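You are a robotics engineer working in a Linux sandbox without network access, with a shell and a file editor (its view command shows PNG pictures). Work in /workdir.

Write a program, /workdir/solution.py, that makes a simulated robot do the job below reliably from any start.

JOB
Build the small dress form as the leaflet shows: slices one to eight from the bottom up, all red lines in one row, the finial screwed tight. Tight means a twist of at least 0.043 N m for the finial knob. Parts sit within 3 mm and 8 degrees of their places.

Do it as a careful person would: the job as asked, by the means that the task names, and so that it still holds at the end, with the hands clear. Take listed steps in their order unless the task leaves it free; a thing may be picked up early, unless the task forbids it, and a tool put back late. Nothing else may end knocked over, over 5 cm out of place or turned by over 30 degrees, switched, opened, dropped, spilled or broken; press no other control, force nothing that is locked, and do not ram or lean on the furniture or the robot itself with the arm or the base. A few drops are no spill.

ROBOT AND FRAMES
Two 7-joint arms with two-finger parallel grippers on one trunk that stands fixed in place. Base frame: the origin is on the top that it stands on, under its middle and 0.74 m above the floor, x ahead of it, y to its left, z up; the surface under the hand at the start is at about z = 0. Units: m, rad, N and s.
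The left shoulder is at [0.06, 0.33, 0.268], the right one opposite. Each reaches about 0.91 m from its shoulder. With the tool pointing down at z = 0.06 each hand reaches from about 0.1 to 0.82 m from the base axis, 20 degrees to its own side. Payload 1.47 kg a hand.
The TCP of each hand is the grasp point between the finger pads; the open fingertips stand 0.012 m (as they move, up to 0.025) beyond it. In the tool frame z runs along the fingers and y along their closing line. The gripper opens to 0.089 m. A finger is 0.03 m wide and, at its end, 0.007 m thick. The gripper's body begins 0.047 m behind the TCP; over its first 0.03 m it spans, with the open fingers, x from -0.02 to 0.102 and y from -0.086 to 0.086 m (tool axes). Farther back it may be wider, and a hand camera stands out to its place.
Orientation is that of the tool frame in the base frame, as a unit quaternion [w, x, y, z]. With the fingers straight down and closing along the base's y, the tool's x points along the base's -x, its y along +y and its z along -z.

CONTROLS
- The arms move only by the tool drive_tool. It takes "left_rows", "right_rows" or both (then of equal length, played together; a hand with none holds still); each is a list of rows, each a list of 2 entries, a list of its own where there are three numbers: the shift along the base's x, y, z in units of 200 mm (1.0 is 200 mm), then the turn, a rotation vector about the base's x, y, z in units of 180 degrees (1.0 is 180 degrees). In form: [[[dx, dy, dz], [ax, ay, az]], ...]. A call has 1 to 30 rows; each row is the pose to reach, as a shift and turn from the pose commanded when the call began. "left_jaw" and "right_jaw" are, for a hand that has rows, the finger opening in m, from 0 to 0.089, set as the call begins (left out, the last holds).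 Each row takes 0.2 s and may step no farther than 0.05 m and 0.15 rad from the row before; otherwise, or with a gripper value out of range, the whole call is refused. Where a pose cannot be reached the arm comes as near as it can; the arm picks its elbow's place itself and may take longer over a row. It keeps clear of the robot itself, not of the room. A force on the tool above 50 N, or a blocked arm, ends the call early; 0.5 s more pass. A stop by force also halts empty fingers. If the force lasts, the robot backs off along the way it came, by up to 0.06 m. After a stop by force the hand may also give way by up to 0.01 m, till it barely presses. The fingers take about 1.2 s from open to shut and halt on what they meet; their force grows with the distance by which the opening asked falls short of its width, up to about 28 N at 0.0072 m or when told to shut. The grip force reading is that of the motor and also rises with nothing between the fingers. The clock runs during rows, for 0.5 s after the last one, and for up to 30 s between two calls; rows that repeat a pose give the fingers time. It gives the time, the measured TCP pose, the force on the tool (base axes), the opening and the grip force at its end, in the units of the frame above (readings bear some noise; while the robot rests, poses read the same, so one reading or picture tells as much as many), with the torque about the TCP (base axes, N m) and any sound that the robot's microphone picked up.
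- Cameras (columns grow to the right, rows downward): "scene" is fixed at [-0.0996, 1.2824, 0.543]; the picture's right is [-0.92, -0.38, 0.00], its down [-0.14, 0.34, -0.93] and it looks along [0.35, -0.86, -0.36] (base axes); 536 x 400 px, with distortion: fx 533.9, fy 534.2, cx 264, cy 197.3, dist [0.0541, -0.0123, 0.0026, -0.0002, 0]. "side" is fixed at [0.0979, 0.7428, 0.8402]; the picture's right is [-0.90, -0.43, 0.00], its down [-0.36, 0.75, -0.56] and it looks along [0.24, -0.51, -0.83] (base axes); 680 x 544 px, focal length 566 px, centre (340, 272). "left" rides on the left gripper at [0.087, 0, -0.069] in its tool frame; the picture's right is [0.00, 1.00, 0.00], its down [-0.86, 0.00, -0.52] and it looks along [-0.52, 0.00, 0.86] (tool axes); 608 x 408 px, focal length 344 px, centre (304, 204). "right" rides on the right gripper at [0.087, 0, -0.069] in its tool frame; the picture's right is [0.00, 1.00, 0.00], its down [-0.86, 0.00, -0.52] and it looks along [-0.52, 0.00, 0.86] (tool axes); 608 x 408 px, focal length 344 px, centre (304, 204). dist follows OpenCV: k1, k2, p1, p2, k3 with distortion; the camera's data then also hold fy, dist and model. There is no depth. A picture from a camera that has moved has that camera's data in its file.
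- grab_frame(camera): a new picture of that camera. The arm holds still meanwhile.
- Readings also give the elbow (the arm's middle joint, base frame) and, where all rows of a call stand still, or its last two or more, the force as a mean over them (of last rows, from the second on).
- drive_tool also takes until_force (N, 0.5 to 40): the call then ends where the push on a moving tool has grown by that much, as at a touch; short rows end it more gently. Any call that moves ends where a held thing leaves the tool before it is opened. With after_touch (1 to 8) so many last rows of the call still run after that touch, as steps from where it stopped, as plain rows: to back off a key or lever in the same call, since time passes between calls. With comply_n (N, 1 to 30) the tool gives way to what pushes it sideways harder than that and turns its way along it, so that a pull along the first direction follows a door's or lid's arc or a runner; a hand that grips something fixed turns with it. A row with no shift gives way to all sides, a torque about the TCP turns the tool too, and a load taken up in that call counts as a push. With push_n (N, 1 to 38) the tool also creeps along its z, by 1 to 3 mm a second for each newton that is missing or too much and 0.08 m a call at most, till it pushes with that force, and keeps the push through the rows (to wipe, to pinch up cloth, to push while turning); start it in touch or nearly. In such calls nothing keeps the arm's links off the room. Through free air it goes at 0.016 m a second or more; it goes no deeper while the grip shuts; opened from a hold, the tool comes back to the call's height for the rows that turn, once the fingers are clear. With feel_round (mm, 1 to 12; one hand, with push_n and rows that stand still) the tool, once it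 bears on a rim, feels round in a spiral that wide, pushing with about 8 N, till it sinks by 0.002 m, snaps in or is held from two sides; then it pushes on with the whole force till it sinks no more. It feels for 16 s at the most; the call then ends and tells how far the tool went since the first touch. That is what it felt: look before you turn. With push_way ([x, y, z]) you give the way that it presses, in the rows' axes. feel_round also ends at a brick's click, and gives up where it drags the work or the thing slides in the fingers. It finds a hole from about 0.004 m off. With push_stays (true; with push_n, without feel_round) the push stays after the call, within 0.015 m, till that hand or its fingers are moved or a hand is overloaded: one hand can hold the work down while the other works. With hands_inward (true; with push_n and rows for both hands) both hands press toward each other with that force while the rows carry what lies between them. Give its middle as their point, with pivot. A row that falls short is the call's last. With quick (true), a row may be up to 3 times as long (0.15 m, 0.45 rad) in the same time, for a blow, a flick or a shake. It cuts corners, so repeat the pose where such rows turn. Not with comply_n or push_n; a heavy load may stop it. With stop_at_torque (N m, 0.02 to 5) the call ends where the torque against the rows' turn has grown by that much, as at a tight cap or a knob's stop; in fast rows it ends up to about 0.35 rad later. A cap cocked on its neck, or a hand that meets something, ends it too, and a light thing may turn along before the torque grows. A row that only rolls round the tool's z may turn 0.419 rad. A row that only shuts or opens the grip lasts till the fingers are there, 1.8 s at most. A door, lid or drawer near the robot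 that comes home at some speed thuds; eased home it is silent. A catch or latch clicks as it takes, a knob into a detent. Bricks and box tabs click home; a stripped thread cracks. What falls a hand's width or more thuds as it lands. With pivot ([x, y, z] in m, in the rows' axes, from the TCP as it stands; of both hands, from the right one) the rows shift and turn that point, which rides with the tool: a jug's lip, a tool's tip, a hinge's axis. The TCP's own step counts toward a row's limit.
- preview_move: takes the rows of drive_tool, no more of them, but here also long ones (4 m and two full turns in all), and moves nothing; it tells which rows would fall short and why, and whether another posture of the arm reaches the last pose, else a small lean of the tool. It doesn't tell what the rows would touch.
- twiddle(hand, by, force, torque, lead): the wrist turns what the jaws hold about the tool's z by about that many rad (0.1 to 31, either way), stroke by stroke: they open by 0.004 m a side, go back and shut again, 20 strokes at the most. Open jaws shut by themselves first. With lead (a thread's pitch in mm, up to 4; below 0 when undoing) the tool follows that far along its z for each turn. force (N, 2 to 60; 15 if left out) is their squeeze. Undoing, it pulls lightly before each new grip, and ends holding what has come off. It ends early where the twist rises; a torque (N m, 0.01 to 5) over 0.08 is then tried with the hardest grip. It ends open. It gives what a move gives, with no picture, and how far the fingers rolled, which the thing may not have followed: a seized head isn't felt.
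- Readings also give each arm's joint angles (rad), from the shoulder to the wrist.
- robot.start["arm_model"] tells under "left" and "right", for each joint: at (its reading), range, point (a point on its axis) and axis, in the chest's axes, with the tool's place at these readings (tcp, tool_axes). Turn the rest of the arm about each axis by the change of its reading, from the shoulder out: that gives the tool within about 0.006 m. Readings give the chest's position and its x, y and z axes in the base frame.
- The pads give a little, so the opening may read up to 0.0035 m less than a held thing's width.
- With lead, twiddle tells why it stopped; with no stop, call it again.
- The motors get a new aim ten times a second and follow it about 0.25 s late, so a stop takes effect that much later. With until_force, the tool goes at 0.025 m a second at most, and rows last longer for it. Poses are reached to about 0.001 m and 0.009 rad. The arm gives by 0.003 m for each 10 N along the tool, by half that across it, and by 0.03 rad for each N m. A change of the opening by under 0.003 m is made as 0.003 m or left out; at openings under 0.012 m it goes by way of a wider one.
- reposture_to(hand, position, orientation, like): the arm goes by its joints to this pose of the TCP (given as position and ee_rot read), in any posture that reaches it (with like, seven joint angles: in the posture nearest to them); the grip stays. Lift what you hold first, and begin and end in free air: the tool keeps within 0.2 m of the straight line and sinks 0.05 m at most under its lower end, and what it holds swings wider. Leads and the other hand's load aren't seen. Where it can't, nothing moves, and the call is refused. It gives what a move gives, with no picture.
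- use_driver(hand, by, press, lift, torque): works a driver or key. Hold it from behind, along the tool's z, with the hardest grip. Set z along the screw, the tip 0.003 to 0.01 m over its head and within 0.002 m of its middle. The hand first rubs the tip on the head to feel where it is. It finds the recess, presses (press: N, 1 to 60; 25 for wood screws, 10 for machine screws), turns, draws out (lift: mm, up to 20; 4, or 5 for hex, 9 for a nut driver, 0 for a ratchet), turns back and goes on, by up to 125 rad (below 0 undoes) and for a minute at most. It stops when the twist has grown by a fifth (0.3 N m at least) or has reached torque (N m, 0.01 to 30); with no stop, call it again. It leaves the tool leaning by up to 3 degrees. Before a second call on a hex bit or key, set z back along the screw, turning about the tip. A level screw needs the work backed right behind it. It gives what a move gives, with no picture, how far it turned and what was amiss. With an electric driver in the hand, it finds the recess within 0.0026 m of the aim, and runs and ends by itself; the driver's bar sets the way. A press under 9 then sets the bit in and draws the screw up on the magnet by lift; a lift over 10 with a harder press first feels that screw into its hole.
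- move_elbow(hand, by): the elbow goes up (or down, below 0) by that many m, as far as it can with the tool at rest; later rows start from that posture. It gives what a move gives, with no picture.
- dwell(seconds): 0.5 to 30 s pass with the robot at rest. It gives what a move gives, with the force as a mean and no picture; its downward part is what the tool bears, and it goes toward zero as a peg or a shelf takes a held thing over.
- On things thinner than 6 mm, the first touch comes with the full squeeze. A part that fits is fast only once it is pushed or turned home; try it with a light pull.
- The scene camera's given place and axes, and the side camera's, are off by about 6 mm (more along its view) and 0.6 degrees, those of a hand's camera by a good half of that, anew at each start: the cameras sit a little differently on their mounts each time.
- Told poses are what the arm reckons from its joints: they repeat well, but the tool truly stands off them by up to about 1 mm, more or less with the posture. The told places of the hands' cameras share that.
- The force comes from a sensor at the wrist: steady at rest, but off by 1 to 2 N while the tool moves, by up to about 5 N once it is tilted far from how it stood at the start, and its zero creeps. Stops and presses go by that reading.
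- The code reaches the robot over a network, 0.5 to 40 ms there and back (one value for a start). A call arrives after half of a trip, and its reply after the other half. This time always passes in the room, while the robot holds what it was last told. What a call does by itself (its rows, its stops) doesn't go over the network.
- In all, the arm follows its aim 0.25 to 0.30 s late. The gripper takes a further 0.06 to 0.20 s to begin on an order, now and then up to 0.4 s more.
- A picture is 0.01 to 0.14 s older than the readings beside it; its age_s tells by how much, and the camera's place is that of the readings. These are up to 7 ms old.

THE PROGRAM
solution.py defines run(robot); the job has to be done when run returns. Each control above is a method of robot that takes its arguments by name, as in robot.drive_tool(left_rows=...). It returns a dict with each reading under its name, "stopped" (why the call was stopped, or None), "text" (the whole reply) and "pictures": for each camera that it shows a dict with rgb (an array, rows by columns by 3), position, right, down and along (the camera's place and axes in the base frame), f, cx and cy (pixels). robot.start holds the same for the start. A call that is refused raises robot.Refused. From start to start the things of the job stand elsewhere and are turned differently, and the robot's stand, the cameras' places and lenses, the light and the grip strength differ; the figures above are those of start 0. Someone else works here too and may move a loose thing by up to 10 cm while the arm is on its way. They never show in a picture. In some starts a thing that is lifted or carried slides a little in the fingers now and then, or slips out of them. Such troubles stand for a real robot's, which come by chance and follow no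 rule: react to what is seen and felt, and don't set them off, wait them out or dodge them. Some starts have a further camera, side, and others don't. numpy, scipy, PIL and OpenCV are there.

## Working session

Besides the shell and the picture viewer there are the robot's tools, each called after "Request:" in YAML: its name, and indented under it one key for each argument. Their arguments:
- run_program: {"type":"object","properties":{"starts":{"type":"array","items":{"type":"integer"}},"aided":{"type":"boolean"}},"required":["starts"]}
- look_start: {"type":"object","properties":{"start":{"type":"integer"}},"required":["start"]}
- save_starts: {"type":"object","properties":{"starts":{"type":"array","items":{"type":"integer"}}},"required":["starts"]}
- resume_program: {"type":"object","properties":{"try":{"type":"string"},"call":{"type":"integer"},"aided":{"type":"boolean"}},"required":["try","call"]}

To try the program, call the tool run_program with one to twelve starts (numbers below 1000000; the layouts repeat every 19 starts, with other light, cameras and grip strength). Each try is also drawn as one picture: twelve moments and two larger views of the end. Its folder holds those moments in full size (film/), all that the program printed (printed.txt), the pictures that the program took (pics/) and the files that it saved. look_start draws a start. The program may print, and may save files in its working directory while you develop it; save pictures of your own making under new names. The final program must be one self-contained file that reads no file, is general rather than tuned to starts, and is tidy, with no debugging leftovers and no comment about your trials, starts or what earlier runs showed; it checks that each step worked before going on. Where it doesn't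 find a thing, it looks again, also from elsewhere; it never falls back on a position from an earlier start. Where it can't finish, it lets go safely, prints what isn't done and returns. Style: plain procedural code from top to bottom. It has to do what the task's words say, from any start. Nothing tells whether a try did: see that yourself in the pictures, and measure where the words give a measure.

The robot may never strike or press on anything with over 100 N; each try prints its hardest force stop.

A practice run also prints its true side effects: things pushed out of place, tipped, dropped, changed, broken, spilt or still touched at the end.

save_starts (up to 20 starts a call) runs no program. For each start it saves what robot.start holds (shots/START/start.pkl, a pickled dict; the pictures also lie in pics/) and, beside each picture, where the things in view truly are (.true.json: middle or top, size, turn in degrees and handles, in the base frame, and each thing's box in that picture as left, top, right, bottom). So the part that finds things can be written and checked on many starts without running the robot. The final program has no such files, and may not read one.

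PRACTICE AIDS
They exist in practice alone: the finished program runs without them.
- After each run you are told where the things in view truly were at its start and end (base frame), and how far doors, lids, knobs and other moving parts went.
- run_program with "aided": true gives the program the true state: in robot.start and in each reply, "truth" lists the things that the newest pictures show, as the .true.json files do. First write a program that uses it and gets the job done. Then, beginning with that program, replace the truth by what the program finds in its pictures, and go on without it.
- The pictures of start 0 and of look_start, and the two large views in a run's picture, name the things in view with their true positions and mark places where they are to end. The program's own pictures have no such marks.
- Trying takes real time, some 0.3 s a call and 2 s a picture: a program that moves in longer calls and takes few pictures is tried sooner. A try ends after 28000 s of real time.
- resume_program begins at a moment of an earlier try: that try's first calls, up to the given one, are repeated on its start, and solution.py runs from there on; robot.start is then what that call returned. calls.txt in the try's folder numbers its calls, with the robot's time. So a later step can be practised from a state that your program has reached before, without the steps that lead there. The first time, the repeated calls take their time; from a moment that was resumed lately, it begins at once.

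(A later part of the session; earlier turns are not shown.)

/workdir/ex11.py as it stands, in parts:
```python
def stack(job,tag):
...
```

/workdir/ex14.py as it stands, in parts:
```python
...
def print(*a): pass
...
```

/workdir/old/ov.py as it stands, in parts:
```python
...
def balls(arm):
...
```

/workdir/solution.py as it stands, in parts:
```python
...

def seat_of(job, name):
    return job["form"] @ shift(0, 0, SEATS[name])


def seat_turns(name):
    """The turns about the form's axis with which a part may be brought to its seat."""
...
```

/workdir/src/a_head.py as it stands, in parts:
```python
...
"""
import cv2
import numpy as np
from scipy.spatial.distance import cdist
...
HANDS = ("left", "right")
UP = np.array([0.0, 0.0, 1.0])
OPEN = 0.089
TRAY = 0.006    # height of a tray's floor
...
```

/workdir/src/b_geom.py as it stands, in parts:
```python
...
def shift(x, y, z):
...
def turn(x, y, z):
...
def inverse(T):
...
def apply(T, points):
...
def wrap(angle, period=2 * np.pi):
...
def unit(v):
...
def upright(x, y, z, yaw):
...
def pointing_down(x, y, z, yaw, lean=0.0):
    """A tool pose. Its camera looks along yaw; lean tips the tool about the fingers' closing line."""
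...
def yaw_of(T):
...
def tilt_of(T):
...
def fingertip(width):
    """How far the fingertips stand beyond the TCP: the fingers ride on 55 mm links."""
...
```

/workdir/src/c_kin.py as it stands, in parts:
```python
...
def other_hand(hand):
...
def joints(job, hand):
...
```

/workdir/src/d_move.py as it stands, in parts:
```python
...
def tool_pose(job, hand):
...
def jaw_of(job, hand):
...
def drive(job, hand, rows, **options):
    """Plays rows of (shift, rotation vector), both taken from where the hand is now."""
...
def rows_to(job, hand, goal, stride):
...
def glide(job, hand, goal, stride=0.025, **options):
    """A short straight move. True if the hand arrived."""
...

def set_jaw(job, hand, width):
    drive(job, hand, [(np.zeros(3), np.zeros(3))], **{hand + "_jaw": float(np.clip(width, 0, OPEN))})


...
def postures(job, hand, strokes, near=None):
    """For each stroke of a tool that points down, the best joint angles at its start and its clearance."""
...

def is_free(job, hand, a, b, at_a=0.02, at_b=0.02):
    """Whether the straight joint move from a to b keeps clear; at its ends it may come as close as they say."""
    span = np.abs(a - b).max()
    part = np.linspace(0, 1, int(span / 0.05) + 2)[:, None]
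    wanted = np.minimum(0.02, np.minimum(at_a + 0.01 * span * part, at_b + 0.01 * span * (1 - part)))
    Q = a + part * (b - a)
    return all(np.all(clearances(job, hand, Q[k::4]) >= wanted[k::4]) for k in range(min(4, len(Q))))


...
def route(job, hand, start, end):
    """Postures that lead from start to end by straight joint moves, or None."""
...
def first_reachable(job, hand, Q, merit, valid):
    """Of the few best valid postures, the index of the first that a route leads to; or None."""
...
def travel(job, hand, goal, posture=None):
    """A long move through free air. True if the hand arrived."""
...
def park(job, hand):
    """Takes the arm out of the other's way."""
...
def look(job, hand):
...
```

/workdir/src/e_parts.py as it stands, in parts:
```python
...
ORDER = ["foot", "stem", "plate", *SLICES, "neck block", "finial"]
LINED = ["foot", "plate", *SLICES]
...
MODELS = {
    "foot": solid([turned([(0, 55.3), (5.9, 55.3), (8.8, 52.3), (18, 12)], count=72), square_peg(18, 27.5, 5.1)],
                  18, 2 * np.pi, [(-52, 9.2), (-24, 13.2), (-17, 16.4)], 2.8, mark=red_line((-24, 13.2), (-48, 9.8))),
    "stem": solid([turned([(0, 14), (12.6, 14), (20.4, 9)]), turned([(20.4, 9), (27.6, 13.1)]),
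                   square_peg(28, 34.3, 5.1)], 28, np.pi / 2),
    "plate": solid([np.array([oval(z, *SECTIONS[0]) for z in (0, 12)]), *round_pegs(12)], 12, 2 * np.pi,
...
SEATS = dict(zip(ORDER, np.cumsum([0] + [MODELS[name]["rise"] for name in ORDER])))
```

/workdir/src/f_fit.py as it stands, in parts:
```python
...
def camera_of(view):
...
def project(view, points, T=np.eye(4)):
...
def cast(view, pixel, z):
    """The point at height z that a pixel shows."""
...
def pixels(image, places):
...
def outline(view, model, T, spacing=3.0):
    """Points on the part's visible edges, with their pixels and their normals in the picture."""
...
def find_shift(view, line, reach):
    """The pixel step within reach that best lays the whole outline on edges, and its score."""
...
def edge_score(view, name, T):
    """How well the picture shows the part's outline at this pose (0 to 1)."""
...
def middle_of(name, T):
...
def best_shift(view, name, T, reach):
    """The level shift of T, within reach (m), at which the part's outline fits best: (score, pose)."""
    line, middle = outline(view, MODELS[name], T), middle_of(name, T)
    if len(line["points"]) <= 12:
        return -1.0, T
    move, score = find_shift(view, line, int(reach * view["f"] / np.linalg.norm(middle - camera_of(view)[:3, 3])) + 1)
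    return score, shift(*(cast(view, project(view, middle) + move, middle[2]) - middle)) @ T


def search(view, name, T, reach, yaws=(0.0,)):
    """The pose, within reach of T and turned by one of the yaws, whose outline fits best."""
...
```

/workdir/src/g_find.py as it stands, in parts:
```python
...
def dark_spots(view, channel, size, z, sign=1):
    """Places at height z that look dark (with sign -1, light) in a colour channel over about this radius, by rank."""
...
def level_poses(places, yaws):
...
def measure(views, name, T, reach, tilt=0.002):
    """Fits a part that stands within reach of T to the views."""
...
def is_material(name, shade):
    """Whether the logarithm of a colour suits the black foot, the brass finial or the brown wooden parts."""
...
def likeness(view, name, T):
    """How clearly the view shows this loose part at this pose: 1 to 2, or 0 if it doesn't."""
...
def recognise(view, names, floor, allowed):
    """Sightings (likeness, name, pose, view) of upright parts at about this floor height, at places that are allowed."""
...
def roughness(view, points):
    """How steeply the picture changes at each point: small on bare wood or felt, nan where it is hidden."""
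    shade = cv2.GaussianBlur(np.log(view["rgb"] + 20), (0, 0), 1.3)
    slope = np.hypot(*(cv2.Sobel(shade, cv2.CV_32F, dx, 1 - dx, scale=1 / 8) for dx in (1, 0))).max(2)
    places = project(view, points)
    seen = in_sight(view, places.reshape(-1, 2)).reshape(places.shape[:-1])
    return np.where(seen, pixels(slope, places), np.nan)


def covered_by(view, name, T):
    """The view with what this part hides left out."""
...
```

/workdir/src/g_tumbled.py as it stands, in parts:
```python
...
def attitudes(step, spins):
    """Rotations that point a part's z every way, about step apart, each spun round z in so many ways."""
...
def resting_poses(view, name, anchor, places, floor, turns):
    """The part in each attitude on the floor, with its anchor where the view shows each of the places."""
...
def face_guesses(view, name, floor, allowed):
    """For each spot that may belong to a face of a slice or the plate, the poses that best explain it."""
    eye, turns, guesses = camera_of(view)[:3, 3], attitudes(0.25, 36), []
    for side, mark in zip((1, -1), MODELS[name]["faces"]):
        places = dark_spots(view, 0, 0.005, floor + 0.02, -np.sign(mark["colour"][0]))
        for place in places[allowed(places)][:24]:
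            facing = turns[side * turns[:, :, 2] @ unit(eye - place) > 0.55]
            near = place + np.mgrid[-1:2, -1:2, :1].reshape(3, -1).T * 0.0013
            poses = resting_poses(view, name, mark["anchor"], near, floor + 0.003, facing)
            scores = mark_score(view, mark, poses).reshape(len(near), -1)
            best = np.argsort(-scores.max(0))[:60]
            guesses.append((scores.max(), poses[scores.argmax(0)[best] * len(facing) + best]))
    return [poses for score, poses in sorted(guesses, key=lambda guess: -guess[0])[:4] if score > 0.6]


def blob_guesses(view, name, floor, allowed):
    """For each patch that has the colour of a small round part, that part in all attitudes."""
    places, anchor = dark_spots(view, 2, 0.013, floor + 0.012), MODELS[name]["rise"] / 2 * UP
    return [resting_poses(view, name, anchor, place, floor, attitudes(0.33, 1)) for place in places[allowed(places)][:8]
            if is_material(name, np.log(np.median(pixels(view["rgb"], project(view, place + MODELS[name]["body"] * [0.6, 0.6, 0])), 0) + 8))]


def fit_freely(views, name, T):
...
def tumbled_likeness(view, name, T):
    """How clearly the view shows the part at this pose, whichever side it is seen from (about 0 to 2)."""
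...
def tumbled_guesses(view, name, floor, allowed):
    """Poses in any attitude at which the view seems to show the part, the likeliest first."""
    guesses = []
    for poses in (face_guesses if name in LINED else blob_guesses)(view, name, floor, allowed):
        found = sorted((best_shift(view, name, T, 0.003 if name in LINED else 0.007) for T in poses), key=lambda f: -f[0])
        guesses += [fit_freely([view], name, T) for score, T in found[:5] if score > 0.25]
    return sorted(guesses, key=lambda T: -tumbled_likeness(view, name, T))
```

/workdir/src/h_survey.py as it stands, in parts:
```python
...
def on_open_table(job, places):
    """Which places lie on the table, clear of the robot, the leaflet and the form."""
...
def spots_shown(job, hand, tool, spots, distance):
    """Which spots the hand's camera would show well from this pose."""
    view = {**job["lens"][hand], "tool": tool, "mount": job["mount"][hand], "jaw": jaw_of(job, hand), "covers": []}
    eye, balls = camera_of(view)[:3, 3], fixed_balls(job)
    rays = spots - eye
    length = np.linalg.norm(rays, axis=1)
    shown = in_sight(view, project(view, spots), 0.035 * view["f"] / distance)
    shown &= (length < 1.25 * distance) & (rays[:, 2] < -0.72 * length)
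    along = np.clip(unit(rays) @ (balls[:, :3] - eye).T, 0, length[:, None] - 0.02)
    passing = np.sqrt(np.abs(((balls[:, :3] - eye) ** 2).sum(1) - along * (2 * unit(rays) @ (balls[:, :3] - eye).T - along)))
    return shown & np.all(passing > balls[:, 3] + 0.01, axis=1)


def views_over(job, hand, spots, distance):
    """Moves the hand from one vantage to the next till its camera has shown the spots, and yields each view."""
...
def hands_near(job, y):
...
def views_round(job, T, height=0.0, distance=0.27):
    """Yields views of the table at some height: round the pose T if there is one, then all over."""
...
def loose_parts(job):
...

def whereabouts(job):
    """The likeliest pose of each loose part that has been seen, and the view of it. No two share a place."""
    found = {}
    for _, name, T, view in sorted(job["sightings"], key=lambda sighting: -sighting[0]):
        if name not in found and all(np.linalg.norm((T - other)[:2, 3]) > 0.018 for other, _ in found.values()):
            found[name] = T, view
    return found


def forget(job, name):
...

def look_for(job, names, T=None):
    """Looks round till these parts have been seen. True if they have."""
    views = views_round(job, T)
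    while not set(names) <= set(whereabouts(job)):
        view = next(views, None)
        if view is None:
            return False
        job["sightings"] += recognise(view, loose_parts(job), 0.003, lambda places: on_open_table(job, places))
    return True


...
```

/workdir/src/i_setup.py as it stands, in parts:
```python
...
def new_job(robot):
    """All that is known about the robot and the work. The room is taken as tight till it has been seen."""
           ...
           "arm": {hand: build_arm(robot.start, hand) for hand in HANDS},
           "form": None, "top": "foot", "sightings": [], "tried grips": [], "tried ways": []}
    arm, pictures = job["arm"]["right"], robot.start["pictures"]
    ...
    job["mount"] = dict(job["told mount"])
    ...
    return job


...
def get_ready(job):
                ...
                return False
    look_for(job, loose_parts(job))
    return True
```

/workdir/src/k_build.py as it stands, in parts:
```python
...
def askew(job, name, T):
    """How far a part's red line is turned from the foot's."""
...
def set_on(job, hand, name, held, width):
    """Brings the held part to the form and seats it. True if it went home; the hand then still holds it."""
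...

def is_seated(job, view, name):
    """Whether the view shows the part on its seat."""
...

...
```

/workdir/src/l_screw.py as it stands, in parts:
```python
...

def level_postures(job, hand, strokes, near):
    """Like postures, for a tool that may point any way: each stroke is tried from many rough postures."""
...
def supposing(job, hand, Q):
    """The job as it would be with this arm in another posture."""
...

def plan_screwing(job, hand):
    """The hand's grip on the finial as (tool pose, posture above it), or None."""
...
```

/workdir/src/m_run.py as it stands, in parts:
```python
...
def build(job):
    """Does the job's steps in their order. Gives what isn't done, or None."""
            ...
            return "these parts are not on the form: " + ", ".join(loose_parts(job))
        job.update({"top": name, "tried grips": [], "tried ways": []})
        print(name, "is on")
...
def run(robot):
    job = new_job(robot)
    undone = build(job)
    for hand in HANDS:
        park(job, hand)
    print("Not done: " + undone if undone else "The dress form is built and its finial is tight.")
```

View /workdir/v/a.png

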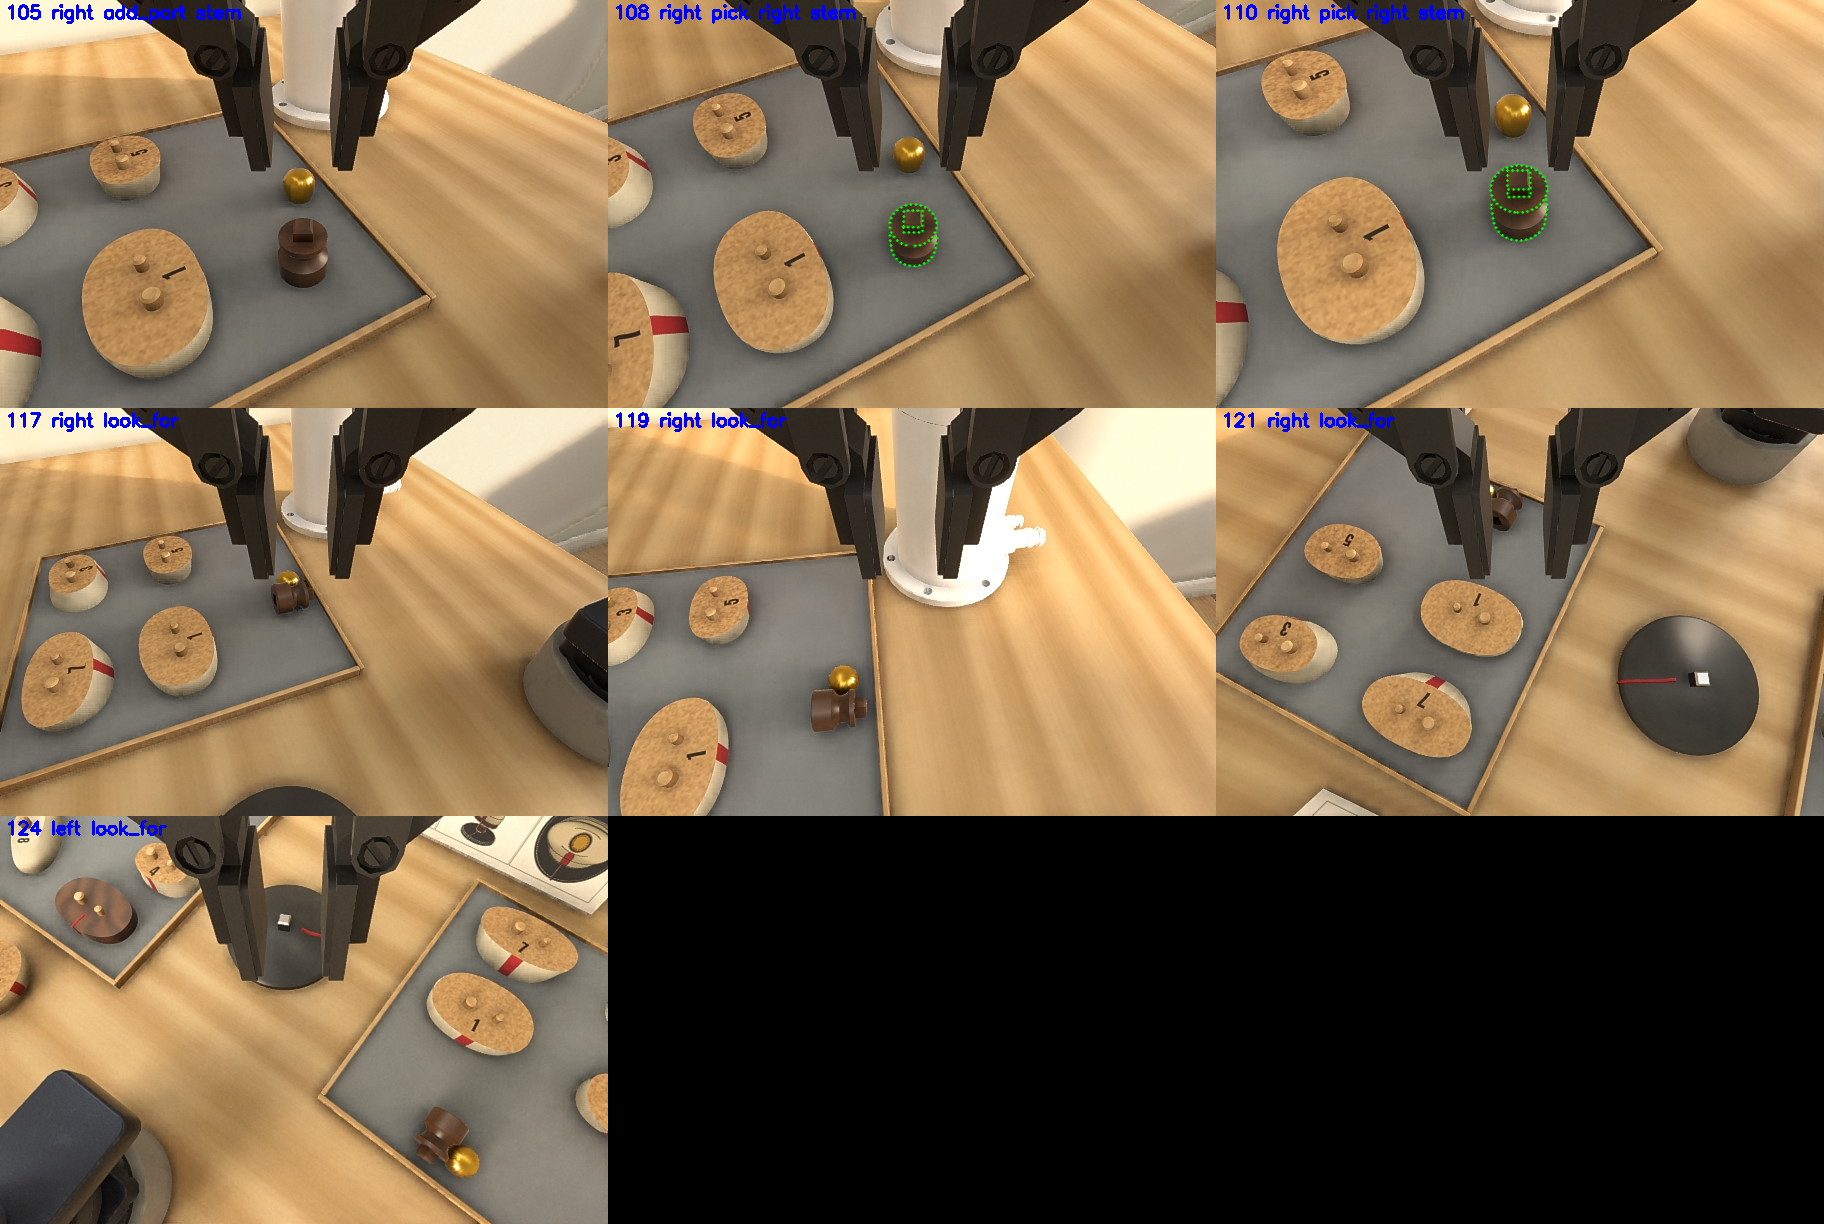

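```bash
cd /workdir && python3 - <<'E'
import re
def sub(f,a,b,n=1):
    s=open(f).read(); assert s.count(a)>=1,(f,a); assert n!=1 or s.count(a)==1,(f,a,s.count(a)); open(f,'w').write(s.replace(a,b))

# --- shifts that also work for a level line of sight
sub('src/f_fit.py','''    """The level shift of T, within reach (m), at which the part's outline fits best: (score, pose)."""
    line, middle = outline(view, MODELS[name], T), middle_of(name, T)
    if len(line["points"]) <= 12:
        return -1.0, T
    move, score = find_shift(view, line, int(reach * view["f"] / np.linalg.norm(middle - camera_of(view)[:3, 3])) + 1)
    return score, shift(*(cast(view, project(view, middle) + move, middle[2]) - middle)) @ T
''','''    """The shift of T, within reach (m) and level if seen from above, at which the outline fits best: (score, pose)."""
    line, camera = outline(view, MODELS[name], T), camera_of(view)
    if len(line["points"]) <= 12:
        return -1.0, T
    sight = middle_of(name, T) - camera[:3, 3]
    move, score = find_shift(view, line, int(reach * view["f"] / np.linalg.norm(sight)) + 1)
    ray = sight + camera[:3, :2] @ move * (sight @ camera[:3, 2]) / view["f"]
    return score, shift(*(ray * sight[2] / ray[2] if unit(ray)[2] < -0.4 else ray) - sight) @ T
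''')

# --- detector
sub('src/g_tumbled.py','''    eye, turns, guesses = camera_of(view)[:3, 3], attitudes(0.25, 36), []
    for side, mark in zip((1, -1), MODELS[name]["faces"]):
        places = dark_spots(view, 0, 0.005, floor + 0.02, -np.sign(mark["colour"][0]))
''','''    eye, turns, guesses = camera_of(view)[:3, 3], attitudes(0.25, 36), []
    for side, mark in zip((1, -1), MODELS[name]["faces"]):
        places, matches = dark_spots(view, 0, 0.005, floor + 0.02, -np.sign(mark["colour"][0])), []
''')
sub('src/g_tumbled.py','''            guesses.append((scores.max(), poses[scores.argmax(0)[best] * len(facing) + best]))
    return [poses for score, poses in sorted(guesses, key=lambda guess: -guess[0])[:4] if score > 0.6]
''','''            matches.append((scores.max(), poses[scores.argmax(0)[best] * len(facing) + best]))
        guesses += [poses for score, poses in sorted(matches, key=lambda match: -match[0])[:3] if score > 0.6]
    return guesses
''')
sub('src/g_tumbled.py','''    return [resting_poses(view, name, anchor, place, floor, attitudes(0.33, 1)) for place in places[allowed(places)][:8]
            if is_material(name, np.log(np.median(pixels(view["rgb"], project(view, place + MODELS[name]["body"] * [0.6, 0.6, 0])), 0) + 8))]
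''','''    disc = MODELS[name]["body"] * [0.6, 0.6, 0]
    return [resting_poses(view, name, anchor, place, floor, attitudes(0.33, 1)) for place in places[allowed(places)][:8]
            if is_material(name, np.log(np.median(pixels(view["rgb"], project(view, place + disc)), 0) + 8))]
''')
sub('src/g_tumbled.py','''        found = sorted((best_shift(view, name, T, 0.003 if name in LINED else 0.007) for T in poses), key=lambda f: -f[0])
        guesses += [fit_freely([view], name, T) for score, T in found[:5] if score > 0.25]
''','''        found = [best_shift(view, name, T, 0.003 if name in LINED else 0.01) for T in poses]
        guesses += [fit_freely([view], name, T) for score, T in sorted(found, key=lambda f: -f[0])[:5] if score > 0.25]
''')
open('src/g_tumbled.py','a').write('''

def is_tumbled(name, T):
    return tilt_of(T) > (1.9 if name in LINED else 0.6)


def settled(name, T):
    """A measured pose made exact: flat if the part stands on the table or a tray, with y level if it has rolled."""
    x, y, _ = apply(T, MODELS[name]["rise"] * UP)
    floor = TRAY * (T[2, 3] > TRAY / 2)
    if tilt_of(T) < (0.04 if name in LINED else 0.1):
        return upright(x, y, floor if abs(T[2, 3] - floor) < 0.004 else T[2, 3], yaw_of(T))
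    return T @ turn(0, 0, np.arctan2(-T[2, 1], -T[2, 0])) if is_tumbled(name, T) and name not in LINED else T
''')

# --- searching
sub('src/h_survey.py','''    along = np.clip(unit(rays) @ (balls[:, :3] - eye).T, 0, length[:, None] - 0.02)
    passing = np.sqrt(np.abs(((balls[:, :3] - eye) ** 2).sum(1) - along * (2 * unit(rays) @ (balls[:, :3] - eye).T - along)))
    return shown & np.all(passing > balls[:, 3] + 0.01, axis=1)
''','''    along = np.clip(unit(rays) @ (balls[:, :3] - eye).T, 0, length[:, None] - 0.02)
    passing = np.linalg.norm(eye + along[..., None] * unit(rays)[:, None] - balls[:, :3], axis=2)
    return shown & np.all(passing > np.minimum(balls[:, 3] + 0.01, cdist(spots, balls[:, :3]) - 0.005), axis=1)
''')
sub('src/h_survey.py','''def look_for(job, names, T=None):
    """Looks round till these parts have been seen. True if they have."""
    views = views_round(job, T)
    while not set(names) <= set(whereabouts(job)):
        view = next(views, None)
        if view is None:
            return False
        job["sightings"] += recognise(view, loose_parts(job), 0.003, lambda places: on_open_table(job, places))
    return True
''','''def note_parts(job, view):
    job["sightings"] += recognise(view, loose_parts(job), 0.003, lambda places: on_open_table(job, places))


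def survey(job):
    """Looks over the table till all loose parts have been seen."""
    for view in views_round(job, None):
        note_parts(job, view)
        if set(loose_parts(job)) <= set(whereabouts(job)):
            break


def close_views(job, place):
    """Up to three views of a place from close by and from different sides, the steepest first."""
    tools = np.array([pointing_down(*place, yaw, lean) @ shift(-0.02, 0, -back)
                      for yaw in np.arange(12) * np.pi / 6 for lean in (0.3, 0, -0.3) for back in (0.11, 0.17, 0.24)])
    views = []
    for hand in hands_near(job, place[1]):
        if len(views) < 2:
            park(job, other_hand(hand))
            set_jaw(job, hand, 0.02)
            Q, gaps = postures(job, hand, tools[:, None])
            eyes = (tools @ job["mount"][hand])[:, :3, 3] - place
            merit = unit(eyes)[:, 2] - 3 * np.linalg.norm(eyes, axis=1) - 0.01 * np.abs(Q - joints(job, hand)).max(1)
            for k in np.argsort(-merit):
                novel = all(unit(eyes[k]) @ unit(camera_of(view)[:3, 3] - place) < 0.84 for view in views)
                if len(views) < 3 and novel and gaps[k] > 0.005 and spots_shown(job, hand, tools[k], place[None], 0.3)[0] \\
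                        and travel(job, hand, tools[k], Q[k]):
                    views.append(look(job, hand))
    return views


def examine(job, name, guess):
    """Looks closely where a part seems to be, and notes it if it is there, whichever way up. True if it is."""
    place, lowest = middle_of(name, guess), apply(guess, MODELS[name]["vertices"])[:, 2].min()
    views, guesses = close_views(job, place), [guess]
    if not views:
        return False
    for view in views:
        guesses += tumbled_guesses(view, name, lowest, lambda places: np.hypot(*(places - place)[:, :2].T) < 0.035)[:4]
    fits = [fit_freely(views, name, search(views[0], name, T, 0.004)) for T in guesses]
    T = max(fits, key=lambda T: np.mean([tumbled_likeness(view, name, T) for view in views]))
    if np.mean([edge_score(view, name, T) for view in views]) < 0.42 or is_taken(job, name, T):
        return False
    forget(job, name)
    job["sightings"].append((2.0, name, settled(name, T), views[0]))
    return True


def is_taken(job, name, T):
    """Whether another part is known to be where this one would be."""
    others = [middle_of(other, pose) for other, (pose, _) in whereabouts(job).items() if other != name]
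    others += [middle_of(other, seat_of(job, other)) for other in ORDER[:ORDER.index(job["top"]) + 1]]
    return cdist([middle_of(name, T)], others).min() < 0.011


def find_part(job, name, last):
    """Looks for a part that is missing: round its last place, all over the table and on the form. True if found."""
    seat, examined = seat_of(job, name), []
    if last is not None and np.linalg.norm((last - seat)[:2, 3]) < 0.06 and examine(job, name, seat):
        return True
    for view in views_round(job, last):
        note_parts(job, view)
        guesses = [T for other, (T, _) in whereabouts(job).items() if other == name]
        guesses += [T for T in tumbled_guesses(view, name, 0.003, lambda places: on_open_table({**job, "form": None}, places))
                    if tumbled_likeness(view, name, T) > 1.15]
        forget(job, name)
        for T in guesses:
            if not is_taken(job, name, T) and sum(np.linalg.norm(middle_of(name, T) - place) < 0.02 for place in examined) < 1:
                examined.append(middle_of(name, T))
                if examine(job, name, T):
                    return True
    return examine(job, name, seat)
''')
sub('src/i_setup.py','    look_for(job, loose_parts(job))\n','    survey(job)\n')
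E
cat > src/j_grasp.py <<'E'


# ---------------------------------------------------------------- ways to hold a part
# A grip is (the tool's pose in the part's frame, the width held, a drawback).

LEANS = (0.3, -0.3, 0.45, -0.45, 0.6, 0.9)


def upright_grips(name, leans):
    """Keyed parts are held by their pegs, round ones by the body."""
    model = MODELS[name]
    over = model["rise"] + 0.001
    if not model["period"]:
        holds = [(0, 0.0055, yaw, off, 2 * model["radius"], 0.3 * abs(off))
                 for yaw in np.arange(12) * np.pi / 6 for off in ((0, 0.007, -0.007) if leans == (0,) else (0,))]
    elif name in ("stem", "slice 8"):
        holds = [(0, over, yaw, 0, 0.0102 if name == "stem" else 0.008, 0) for yaw in np.arange(4) * np.pi / 2]
    else:
        holds = [(-0.00065, over, yaw, 0, 0.0316, 0) for yaw in (np.pi / 2, -np.pi / 2)]
        holds += [(-0.012, over, yaw + side, 0, 0.009, 0.011) for yaw in (-0.5, 0, 0.5) for side in (0, np.pi)]
    return [(pointing_down(x, 0, z + 0.005 * abs(np.sin(lean)), yaw, lean)
             @ shift(off + 0.01 * np.sign(lean), 0, -fingertip(width)), width, drawback + 0.01 * abs(lean))
            for x, z, yaw, off, width, drawback in holds for lean in leans]


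def finger_room(name, T, tool, width):
    """How far the fingers' corners stay above the part's lowest point."""
    corners = [[x, side * (width / 2 + 0.007), fingertip(width)] for x in (-0.015, 0.015) for side in (-1, 1)]
    return apply(tool, corners)[:, 2].min() - apply(T, MODELS[name]["vertices"])[:, 2].min()


def righted(name, T, G, width):
    """The most upright pose, on the table at the origin, in which this grip can set down a part that lay at T."""
    for share in np.linspace(1, 0, 21):
        pose = turn(*share * tilt_of(T) * unit(np.cross(T[:3, 2], UP))) @ T
        pose[:3, 3] = 0, 0, -(MODELS[name]["vertices"] @ pose[2, :3]).min()
        tool = pose @ G
        if tool[2, 2] < -0.57 and tool[2, 0] > -0.53 and finger_room(name, pose, tool, width) > 0.0005:
            break
    return pose


def tumbled_grips(name, T):
    """Grips on the body: from its underside for a slice or the plate, else from above and best so as to right it."""
    vertices, grips = MODELS[name]["vertices"], []
    if name in LINED:
        core, frame, depth = np.zeros(3), turn(np.pi, 0, 0), 0.009
    else:
        core, frame, depth = (0.012 if name == "finial" else 0.008) * UP, turn(0, -tilt_of(T), 0), 0.011
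    for yaw, lean, off in product(np.arange(4) * np.pi / 2, (0, 0.25, -0.25, 0.5, -0.45), (0, 0.008, -0.008)):
        tips = shift(*core) @ frame @ pointing_down(0, 0, 0, yaw, lean) @ shift(off, 0, depth)
        x, y, z = apply(inverse(tips), vertices).T
        between = y[(np.abs(x) < 0.015) & (z < 0)]
        width = np.ptp(between)
        G = tips @ shift(0, between.max() - width / 2, -fingertip(min(width, OPEN)))
        raised = max(0.0, 0.002 - finger_room(name, T, T @ G, min(width, OPEN))) / max(-(T @ G)[2, 2], 0.1)
        G = G @ shift(0, 0, -raised)
        endwise = name not in LINED and abs(np.sin(yaw)) > 0.5
        if width < OPEN - 0.012 and raised < depth - 0.003 and not (endwise and abs(T[2, 2]) > 0.3):
            left = abs(off) * 50 + abs(lean) if name in LINED else max(tilt_of(righted(name, T, G, width)), 0.35)
            grips.append((G, width, 0.015 * left + 0.4 * raised))
    return grips


def crowding(view, name, T, G, width):
    """How much stands where the fingers would come down beside the part."""
    x, y = np.meshgrid(np.arange(-0.018, 0.0181, 0.002), width / 2 + np.arange(0.001, 0.017, 0.002))
    prints = np.vstack([np.column_stack([x.ravel(), side * y.ravel(), np.full(x.size, 0.022)]) for side in (1, -1)])
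    slope = roughness(covered_by(view, name, T), apply(T @ G, prints))
    return np.maximum(np.nan_to_num(slope, nan=0.03) - 0.025, 0).mean()


def seat_turns(name):
    """The turns about the form's axis with which a part may be brought to its seat."""
    return [turn(0, 0, yaw) for yaw in np.arange(0, 6.2, MODELS[name]["period"] or np.pi / 6)]


def seat_stroke(name, seat, held):
    """The tool's poses for setting a part on: beside and above the seat, on it, and any rolls needed there."""
    tool = seat @ inverse(held)
    aside = apply(held, MODELS[name]["body"])[:, 0].max() + 0.012
    rolled = [seat @ turn(0, 0, -roll) @ inverse(held) for roll in (0.8, 1.6) if name == "neck block"]
    return [shift(0, 0, 0.05) @ tool @ shift(-max(aside, 0.03), 0, 0), tool, *rolled]


def tried(job, hand, tools):
    """For each tool pose, a drawback that grows each time that this hand has tried it at this step of the job."""
    earlier = [tool for who, tool in job["tried grips"] if who == hand]
    return sum(0.02 * (np.abs(tools - tool).max((1, 2)) < 0.1) for tool in earlier)


def choose_grip(job, hand, name, leans, to_seat):
    """The hand's best grip on a part as (tool in the part's frame, width, posture above it), or None."""
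    T, view = whereabouts(job)[name]
    grips = tumbled_grips(name, T) if is_tumbled(name, T) else upright_grips(name, leans)
    if not grips:
        return None
    options, widths, drawbacks = (np.array(column) for column in zip(*grips))
    tools = T @ options
    Q, gaps = postures(job, hand, np.stack([tools @ shift(0, 0, -0.07), tools], 1), "table")
    if to_seat:
        served = options if MODELS[name]["period"] else options[:1]
        strokes = [seat_stroke(name, seat_of(job, name) @ spin, inverse(G)) for G in served for spin in seat_turns(name)]
        gaps = np.minimum(gaps, postures(job, hand, strokes, "form")[1].reshape(len(served), -1).max(1))
    if is_tumbled(name, T) or not MODELS[name]["period"]:
        drawbacks = drawbacks + [1.5 * crowding(view, name, T, G, width) for G, width, _ in grips]
    merit = np.minimum(gaps, 0.015) - drawbacks - 0.0005 * np.abs(Q[:, 6]) - tried(job, hand, tools)
    best = first_reachable(job, hand, Q, merit, gaps > 0)
    return None if best is None else (options[best], widths[best], Q[best])


def plan_grip(job, name):
    """The hand and grip for a part, and whether that grip also serves to set it on the form."""
    T = whereabouts(job)[name][0]
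    kinds = [(LEANS, False)] if is_tumbled(name, T) else [((0,), True), ((0,), False), (LEANS, False)]
    ways = [(hand, *kind) for kind in kinds for hand in hands_near(job, T[1, 3])]
    earlier = [way for where, way in job["tried ways"] if np.linalg.norm(where - T[:3, 3]) < 0.05]
    for hand, leans, to_seat in sorted(ways, key=lambda way: earlier.count(way) // 2):
        park(job, other_hand(hand))
        grip = choose_grip(job, hand, name, leans, to_seat)
        if grip is not None:
            job["tried ways"].append((T[:3, 3], (hand, leans, to_seat)))
            return hand, grip, to_seat
    return None, None, False


# ---------------------------------------------------------------- taking a part and putting it down

def back_off(job, hand, distance=0.06):
    return glide(job, hand, tool_pose(job, hand) @ shift(0, 0, -distance), 0.015)


def holding(job, hand, width):
    return abs(jaw_of(job, hand) - width) < 0.003


def is_loaded(job, hand):
    return job["shut"][hand] and jaw_of(job, hand) > 0.004


def let_go(job, hand):
    set_jaw(job, hand, jaw_of(job, hand) + 0.012)
    back_off(job, hand)


def grasp(job, hand, name, T, G, width, posture):
    """Measures a part from close by and shuts the fingers on it. Gives its pose in the tool's frame, or None."""
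    set_jaw(job, hand, width + 0.012)
    job["tried grips"].append((hand, T @ G))
    if not travel(job, hand, T @ G @ shift(0, 0, -0.07), posture):
        return None
    forget(job, name)
    views, flat = [look(job, hand)], tilt_of(T) < 0.2 and T[2, 3] < 0.012
    T = measure(views, name, T, 0.012, 0.05)
    if not (likeness(views[0], name, T) if flat else edge_score(views[0], name, T) > 0.38):
        back_off(job, hand, 0.03)
        return None
    glide(job, hand, settled(name, T) @ G @ shift(0, 0, -0.03), 0.012, until_force=6)
    views.append(look(job, hand))
    T = measure(views, name, T, 0.003, 0.05)
    if edge_score(views[1], name, T) > 0.35:
        T = settled(name, T)
        glide(job, hand, T @ G, 0.005, until_force=6)
        if np.linalg.norm((T @ G - tool_pose(job, hand))[:3, 3]) < (0.005 if is_tumbled(name, T) else 0.0025):
            set_jaw(job, hand, 0)
            if holding(job, hand, width):
                return inverse(tool_pose(job, hand)) @ T
            set_jaw(job, hand, width + 0.012)
    back_off(job, hand)
    return None


def lower(job, hand, goal, force):
    """Sinks slowly to just under goal, or till the tool meets something. Gives the height left above goal."""
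    rows = rows_to(job, hand, shift(0, 0, -0.003) @ goal, 0.001)
    across, spin = rows[-1]
    early = np.minimum(1, np.arange(1, len(rows) + 1) / 3)
    rows = [([*across[:2] * part, move[2]], spin * part) for (move, _), part in zip(rows, early)]
    drive(job, hand, rows, until_force=force)
    return (tool_pose(job, hand) - goal)[2, 3]


def free_spots(job, hand, name):
    """A few bare places, well within the hand's reach, that have room for the part; the roomiest first."""
    room, step = job["room"], 0.0025
    grid = np.stack(np.mgrid[0.05:0.6:step, room["middle"] - 0.55:room["middle"] + 0.45:step, 0.004:0.005], 3)[:, :, 0]
    spots = grid.reshape(-1, 3)
    away = cdist(spots[:, :2], [job["arm"][hand]["point"][0, :2], job["arm"][other_hand(hand)]["point"][0, :2],
                                (0.05, 0), job["form"][:2, 3], whereabouts(job)[name][0][:2, 3]])
    aside = spots[:, 1] - room["middle"]
    handy = np.all(away[:, :4] > [0.22, 0.22, 0.16, 0.15], axis=1) & (away[:, 0] < 0.55) & (aside < 0.37) \
        & ((spots[:, 0] < room["leaflet"] - 0.05) | (np.abs(aside) > 0.33)) & (spots[:, 0] < room["leaflet"] + 0.08)
    park(job, other_hand(hand))
    for wanted in (handy & (away[:, 4] < 0.28), handy):
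        for view in views_over(job, hand, spots[wanted][::97], 0.33):
            bare = (roughness(view, grid) < 0.04).astype(np.uint8)
            space = cv2.distanceTransform(bare, cv2.DIST_L2, 5).ravel() * step
            space *= wanted & (np.linalg.norm(spots - camera_of(view)[:3, 3], axis=1) < 0.4)
            fit = np.argsort(-space)[:np.sum(space > max(MODELS[name]["radius"] + 0.007, 0.035))]
            if len(fit):
                return list(spots[fit[::len(fit) // 5 + 1], :2])
    return []


def put_down(job, hand, name, held, places):
    """Sets the held part on the table at the first of these places that the hand can serve, as upright as it can.

    Gives the part's pose, or None.
    """
    pose = righted(name, tool_pose(job, hand) @ held, inverse(held), jaw_of(job, hand))
    for x, y in places:
        poses = level_poses([(x, y, 0)], np.arange(12) * np.pi / 6) @ pose
        tools = poses @ inverse(held)
        strokes = np.stack([shift(0, 0, 0.06) @ tools, tools, tools @ shift(0, 0, -0.06)], 1)
        Q, gaps = postures(job, hand, strokes, "table")
        merit = np.minimum(gaps, 0.03) - 0.001 * np.abs(Q - joints(job, hand)).max(1)
        best = first_reachable(job, hand, Q, merit, gaps > (0.005 if (x, y) != tuple(places[-1]) else -0.003))
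        if best is not None and travel(job, hand, strokes[best, 0], Q[best]):
            glide(job, hand, shift(0, 0, 0.016) @ tools[best], 0.012, until_force=6)
            lower(job, hand, tools[best], 4)
            if is_loaded(job, hand):
                let_go(job, hand)
                return shift(0, 0, TRAY / 2) @ poses[best]
        if not is_loaded(job, hand):
            break
    return None


def unload(job, hand):
    """If the hand still holds something, lowers it straight down till it touches and lets go."""
    if is_loaded(job, hand):
        tool = tool_pose(job, hand)
        glide(job, hand, shift(0, 0, 0.02 - tool[2, 3]) @ tool, 0.01, until_force=4)
        let_go(job, hand)


def plan_meeting(job, giver, name, held):
    """Where the other hand can take an upturned part by its pegs: (its pose, the giver's posture, the grip), or None."""
    taker, count = other_hand(giver), 150
    grips = [grip for grip in upright_grips(name, (0,)) if grip[2] == 0]
    toward = np.pi / 2 * (1 if taker == "left" else -1)
    draws = job["chance"].uniform([0.2, -0.15, 0.16, toward - 1, 1, 0], [0.42, 0.15, 0.38, toward + 1, 1.8, 6.3], (count, 6))
    poses = np.array([upright(x, y, z, bearing) @ turn(0, slope, 0) @ turn(0, 0, spin)
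                      for x, y, z, bearing, slope, spin in draws])
    poses = poses[np.linalg.norm((poses - job["form"])[:, :2, 3], axis=1) > 0.08]
    gives = np.stack([poses @ inverse(held), poses @ inverse(held) @ shift(0, 0, -0.06)], 1)
    Q, gaps = level_postures(job, giver, gives, "table")
    for k in np.argsort(-np.minimum(gaps, 0.025) + 0.001 * np.abs(Q - joints(job, giver)).sum(1))[:min(40, np.sum(gaps > 0.01))]:
        met = supposing(job, giver, Q[k])
        tools = np.array([poses[k] @ G for G, _, _ in grips])
        P, room = level_postures(met, taker, np.stack([tools @ shift(0, 0, -0.07), tools], 1), "form")
        best = first_reachable(met, taker, P, room, room > 0.008)
        if best is not None and gaps[k] > 0.01 and route(job, giver, joints(job, giver), Q[k]):
            return poses[k], Q[k], (*grips[best][:2], P[best])
    return None


def hand_over(job, giver, name, held):
    """Passes an upturned part to the other hand. Gives the hand that then holds it, and its pose in that hand."""
    for _ in range(3):
        plan = plan_meeting(job, giver, name, held) if is_loaded(job, giver) else None
        if plan and travel(job, giver, plan[0] @ inverse(held), plan[1]) and is_loaded(job, giver):
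            taken = grasp(job, other_hand(giver), name, tool_pose(job, giver) @ held, *plan[2])
            if taken is not None:
                let_go(job, giver)
                park(job, giver)
                return other_hand(giver), taken
            park(job, other_hand(giver))
    return giver, held
E
python3 - <<'E'
def sub(f,a,b,n=1):
    s=open(f).read(); assert s.count(a)>=1,(f,a); assert n!=1 or s.count(a)==1,(f,a,s.count(a)); open(f,'w').write(s.replace(a,b))
sub('/workdir/src/a_head.py','import cv2\n','from itertools import product\n\nimport cv2\n')
sub('/workdir/src/d_move.py','''def set_jaw(job, hand, width):
''','''def set_jaw(job, hand, width):
    job["shut"][hand] = width == 0
''')
sub('/workdir/src/i_setup.py','''           "form": None, "top": "foot", "sightings": [], "tried grips": [], "tried ways": []}''','''           "shut": dict.fromkeys(HANDS, False), "form": None, "top": "foot",
           "sightings": [], "tried grips": [], "tried ways": []}''')
sub('/workdir/src/h_survey.py','''def whereabouts(job):''','''def seat_of(job, name):
    return job["form"] @ shift(0, 0, SEATS[name])


def whereabouts(job):''')
s=open('/workdir/src/l_screw.py').read()
a=s.index('def level_postures'); b=s.index('def plan_screwing')
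blk=s[a:b]; open('/workdir/src/l_screw.py','w').write(s[:a]+s[b:])
sub('/workdir/src/d_move.py','def is_free(',blk+'def is_free(')
s=open('/workdir/src/k_build.py').read()
a=s.index('def is_seated')
open('/workdir/src/k_build.py','w').write(s[:a]+'''def sits_right(job, name, T):
    x, y, z = (T - seat_of(job, name))[:3, 3]
    return np.hypot(x, y) < 0.005 and abs(askew(job, name, T)) < 0.14 and tilt_of(T) < 0.1 \\
        and -0.005 < z < (0.007 if name == "finial" else 0.0035)


def is_seated(job, view, name):
    """Whether the view shows the part on its seat."""
    T = measure([view], name, seat_of(job, name), 0.006)
    return edge_score(view, name, T) > 0.36 and sits_right(job, name, T)


def move_part(job, name, hand, grip, to_seat):
    """Takes a part to its seat, or else to a free spot where it stands better. Gives where it was last known to be."""
    T = whereabouts(job)[name][0]
    upturned = name in LINED and is_tumbled(name, T)
    places = [] if to_seat else free_spots(job, other_hand(hand) if upturned else hand, name)
    park(job, other_hand(hand))
    held = grasp(job, hand, name, T, *grip)
    if held is None:
        return T
    back_off(job, hand)
    if upturned:
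        hand, held = hand_over(job, hand, name, held)
    if to_seat and holding(job, hand, grip[1]) and set_on(job, hand, name, held, grip[1]):
        let_go(job, hand)
        if is_seated(job, look(job, hand), name):
            job["top"] = name
    elif is_loaded(job, hand):
        T = put_down(job, hand, name, held, places + [T[:2, 3]])
        if T is not None and tilt_of(T) < 0.01:
            job["sightings"].append((2.0, name, T, look(job, hand)))
    unload(job, hand)
    last = tool_pose(job, hand) @ held
    if job["shut"][hand]:
        set_jaw(job, hand, 0.02)
    return last


def add_part(job, name):
    """Finds a part and sets it on the form, trying again where something goes wrong. True if it is on."""
    last = None
    for _ in range(14):
        if name not in whereabouts(job) and not find_part(job, name, last):
            return False
        last = whereabouts(job)[name][0]
        if sits_right(job, name, last):
            job["top"] = name
        else:
            hand, grip, to_seat = plan_grip(job, name)
            if hand is None:
                forget(job, name)
            else:
                last = move_part(job, name, hand, grip, to_seat)
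        if job["top"] == name:
            forget(job, name)
            return True
    return False
''')
sub('/workdir/src/m_run.py','''job.update({"top": name, "tried grips": [], "tried ways": []})''','''job.update({"tried grips": [], "tried ways": []})''')
sub('/workdir/src/m_run.py','''    undone = build(job)
    for hand in HANDS:
        park(job, hand)
''','''    try:
        undone = build(job)
    except robot.Refused as refusal:
        undone = f"the work stopped with the {job['top']} on top, as a move was refused ({refusal})"
    for hand in HANDS:
        unload(job, hand)
    for hand in HANDS:
        park(job, hand)
''')
sub('/workdir/src/g_find.py','''    shade = cv2.GaussianBlur(np.log(view["rgb"] + 20), (0, 0), 1.3)
''','''    shade = cv2.GaussianBlur(np.log(view["rgb"] + 20), (0, 0), 1.3)
''')
E
cd /workdir; python3 -c "
from dev import *
for name,tilt in (('stem',94),('neck block',90),('finial',79),('stem',148),('neck block',143),('slice 3',165),('slice 6',165),('plate',165),('slice 8',160)):
    T=upright(0.3,0,0,0.7)@(turn(0,np.radians(tilt),0) if name not in LINED else turn(np.radians(tilt),0,0))@turn(0,0,0.4*(name not in LINED)); T[2,3]-=apply(T,MODELS[name]['vertices'])[:,2].min(); T=settled(name,T)
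    t0=time.time(); G=sorted(tumbled_grips(name,T),key=lambda g:g[2]); print(name,tilt,len(G),'%.2fs'%(time.time()-t0))
    for g,w,d in G[:4]+G[-1:]:
        tool=T@g; core=apply(inverse(g),[0,0,0.008 if name not in LINED else 0]); R=righted(name,T,g,w)
        print('   yaw %.0f lean %.2f ytilt %.2f w %.1f d %.4f core x %.1f depth %.1f room %.1f -> tilt %.0f lean %.2f'%(np.degrees(wrap(yaw_of(tool)-0.7)),np.arcsin(tool[2,0]),tool[2,1],w*1000,d,core[0]*1000,(fingertip(w)-core[2])*1000,finger_room(name,T,tool,w)*1000,np.degrees(tilt_of(R)),np.arcsin((R@g)[2,0])))
"
```

```text
stem 94 52 0.05s
   yaw -180 lean -0.25 ytilt -0.00 w 27.9 d 0.0090 core x -8.0 depth 6.9 room 2.0 -> tilt 28 lean 0.90
   yaw -180 lean -0.00 ytilt -0.00 w 27.9 d 0.0111 core x -8.0 depth 11.0 room 3.4 -> tilt 42 lean 0.90
   yaw -180 lean -0.45 ytilt -0.00 w 27.9 d 0.0116 core x 0.0 depth 6.5 room 2.0 -> tilt 38 lean 0.53
   yaw 0 lean 0.50 ytilt 0.00 w 27.9 d 0.0119 core x 0.0 depth 5.9 room 2.0 -> tilt 38 lean -0.48
   yaw -90 lean 0.50 ytilt -0.00 w 35.5 d 0.0266 core x 0.0 depth 5.9 room 2.0 -> tilt 94 lean 0.50
neck block 90 52 0.05s
   yaw -180 lean -0.25 ytilt -0.00 w 25.1 d 0.0082 core x -8.0 depth 5.2 room 2.0 -> tilt 23 lean 0.93
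   yaw -180 lean -0.00 ytilt -0.00 w 25.1 d 0.0095 core x -8.0 depth 10.7 room 2.0 -> tilt 36 lean 0.94
   yaw -180 lean -0.45 ytilt -0.00 w 25.5 d 0.0108 core x 0.0 depth 4.7 room 2.0 -> tilt 31 lean 0.57
   yaw 0 lean 0.50 ytilt 0.00 w 25.5 d 0.0110 core x 0.0 depth 4.0 room 2.0 -> tilt 31 lean -0.52
   yaw 0 lean -0.45 ytilt 0.00 w 25.5 d 0.0249 core x -0.0 depth 4.7 room 2.0 -> tilt 86 lean -0.53
finial 79 44 0.04s
   yaw -180 lean -0.00 ytilt -0.00 w 21.7 d 0.0080 core x -11.9 depth 8.3 room 2.0 -> tilt 28 lean 0.90
   yaw -180 lean -0.25 ytilt -0.00 w 21.7 d 0.0083 core x -11.6 depth 1.7 room 2.0 -> tilt 12 lean 0.92
   yaw -180 lean -0.25 ytilt -0.00 w 21.7 d 0.0084 core x -3.6 depth 3.8 room 2.0 -> tilt 24 lean 0.72
   yaw 0 lean 0.50 ytilt 0.00 w 21.7 d 0.0101 core x -4.9 depth 3.9 room 2.0 -> tilt 32 lean -0.33
   yaw 0 lean -0.25 ytilt 0.00 w 21.7 d 0.0227 core x -4.0 depth 3.7 room 2.0 -> tilt 75 lean -0.32
stem 148 30 0.02s
   yaw -180 lean -0.45 ytilt -0.00 w 27.9 d 0.0194 core x -8.0 depth 11.0 room 5.1 -> tilt 74 lean 0.84
   yaw -180 lean -0.25 ytilt -0.00 w 27.9 d 0.0213 core x -8.0 depth 11.0 room 8.7 -> tilt 81 lean 0.91
   yaw 0 lean 0.50 ytilt 0.00 w 27.9 d 0.0232 core x 8.0 depth 11.0 room 4.3 -> tilt 89 lean -0.53
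   yaw -180 lean -0.00 ytilt -0.00 w 27.9 d 0.0252 core x -8.0 depth 11.0 room 14.0 -> tilt 96 lean 0.90
   yaw 0 lean -0.45 ytilt 0.00 w 27.9 d 0.0387 core x 8.0 depth 11.0 room 12.1 -> tilt 148 lean -0.45
neck block 143 26 0.02s
   yaw -180 lean -0.25 ytilt -0.00 w 25.5 d 0.0224 core x -8.0 depth 6.4 room 2.0 -> tilt 79 lean 0.87
   yaw 0 lean 0.50 ytilt 0.00 w 25.5 d 0.0247 core x -0.0 depth 5.4 room 2.0 -> tilt 86 lean -0.50
   yaw -180 lean -0.00 ytilt -0.00 w 25.5 d 0.0262 core x -8.0 depth 11.0 room 2.9 -> tilt 100 lean 0.75
   yaw -180 lean -0.45 ytilt -0.00 w 25.5 d 0.0263 core x 0.0 depth 6.0 room 2.0 -> tilt 93 lean 0.42
   yaw 0 lean -0.45 ytilt 0.00 w 25.5 d 0.0394 core x -0.0 depth 6.0 room 2.0 -> tilt 143 lean -0.45
slice 3 165 60 0.00s
   yaw 0 lean -0.00 ytilt -0.26 w 51.9 d 0.0000 core x -0.0 depth 9.0 room 8.0 -> tilt 148 lean -0.00
   yaw 90 lean 0.26 ytilt -0.00 w 76.2 d 0.0000 core x 0.0 depth 9.0 room 12.3 -> tilt 132 lean 0.84
   yaw -180 lean -0.00 ytilt 0.26 w 51.9 d 0.0000 core x -0.0 depth 9.0 room 8.0 -> tilt 148 lean -0.00
   yaw -90 lean -0.26 ytilt 0.00 w 76.2 d 0.0000 core x 0.0 depth 9.0 room 12.3 -> tilt 148 lean -0.55
   yaw -180 lean 0.48 ytilt 0.26 w 51.9 d 0.0152 core x 8.0 depth 4.8 room 2.0 -> tilt 165 lean 0.48
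slice 6 165 60 0.00s
   yaw 0 lean -0.00 ytilt -0.26 w 50.4 d 0.0000 core x -0.0 depth 9.0 room 7.6 -> tilt 132 lean -0.00
   yaw 90 lean 0.26 ytilt -0.00 w 68.1 d 0.0000 core x 0.0 depth 9.0 room 13.1 -> tilt 132 lean 0.84
   yaw -180 lean -0.00 ytilt 0.26 w 50.4 d 0.0000 core x 0.0 depth 9.0 room 7.6 -> tilt 132 lean -0.00
   yaw -90 lean -0.26 ytilt 0.00 w 69.8 d 0.0000 core x -0.0 depth 9.0 room 13.1 -> tilt 148 lean -0.55
   yaw -180 lean 0.48 ytilt 0.26 w 51.7 d 0.0155 core x 8.0 depth 4.0 room 2.0 -> tilt 157 lean 0.46
plate 165 22 0.00s
   yaw 0 lean -0.00 ytilt -0.26 w 52.3 d 0.0000 core x -0.0 depth 9.0 room 2.1 -> tilt 165 lean -0.00
   yaw -180 lean -0.00 ytilt 0.26 w 52.3 d 0.0000 core x -0.0 depth 9.0 room 2.1 -> tilt 165 lean -0.00
   yaw 0 lean 0.24 ytilt -0.26 w 52.3 d 0.0051 core x -0.0 depth 5.5 room 2.0 -> tilt 165 lean 0.24
   yaw -180 lean 0.24 ytilt 0.26 w 52.3 d 0.0051 core x -0.0 depth 5.5 room 2.0 -> tilt 165 lean 0.24
   yaw -180 lean 0.48 ytilt 0.26 w 52.3 d 0.0145 core x -8.0 depth 6.5 room 2.0 -> tilt 165 lean 0.48
slice 8 160 26 0.00s
   yaw 0 lean -0.00 ytilt -0.34 w 46.4 d 0.0000 core x -0.0 depth 9.0 room 5.3 -> tilt 152 lean -0.00
   yaw -180 lean -0.00 ytilt 0.34 w 46.4 d 0.0000 core x -0.0 depth 9.0 room 5.3 -> tilt 152 lean -0.00
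   yaw 0 lean 0.23 ytilt -0.34 w 46.4 d 0.0037 core x -0.0 depth 9.0 room 2.1 -> tilt 160 lean 0.23
   yaw 0 lean -0.23 ytilt -0.34 w 46.4 d 0.0037 core x -0.0 depth 9.0 room 2.1 -> tilt 160 lean -0.23
   yaw -180 lean 0.47 ytilt 0.34 w 46.4 d 0.0135 core x -8.0 depth 9.0 room 3.2 -> tilt 160 lean 0.47
```

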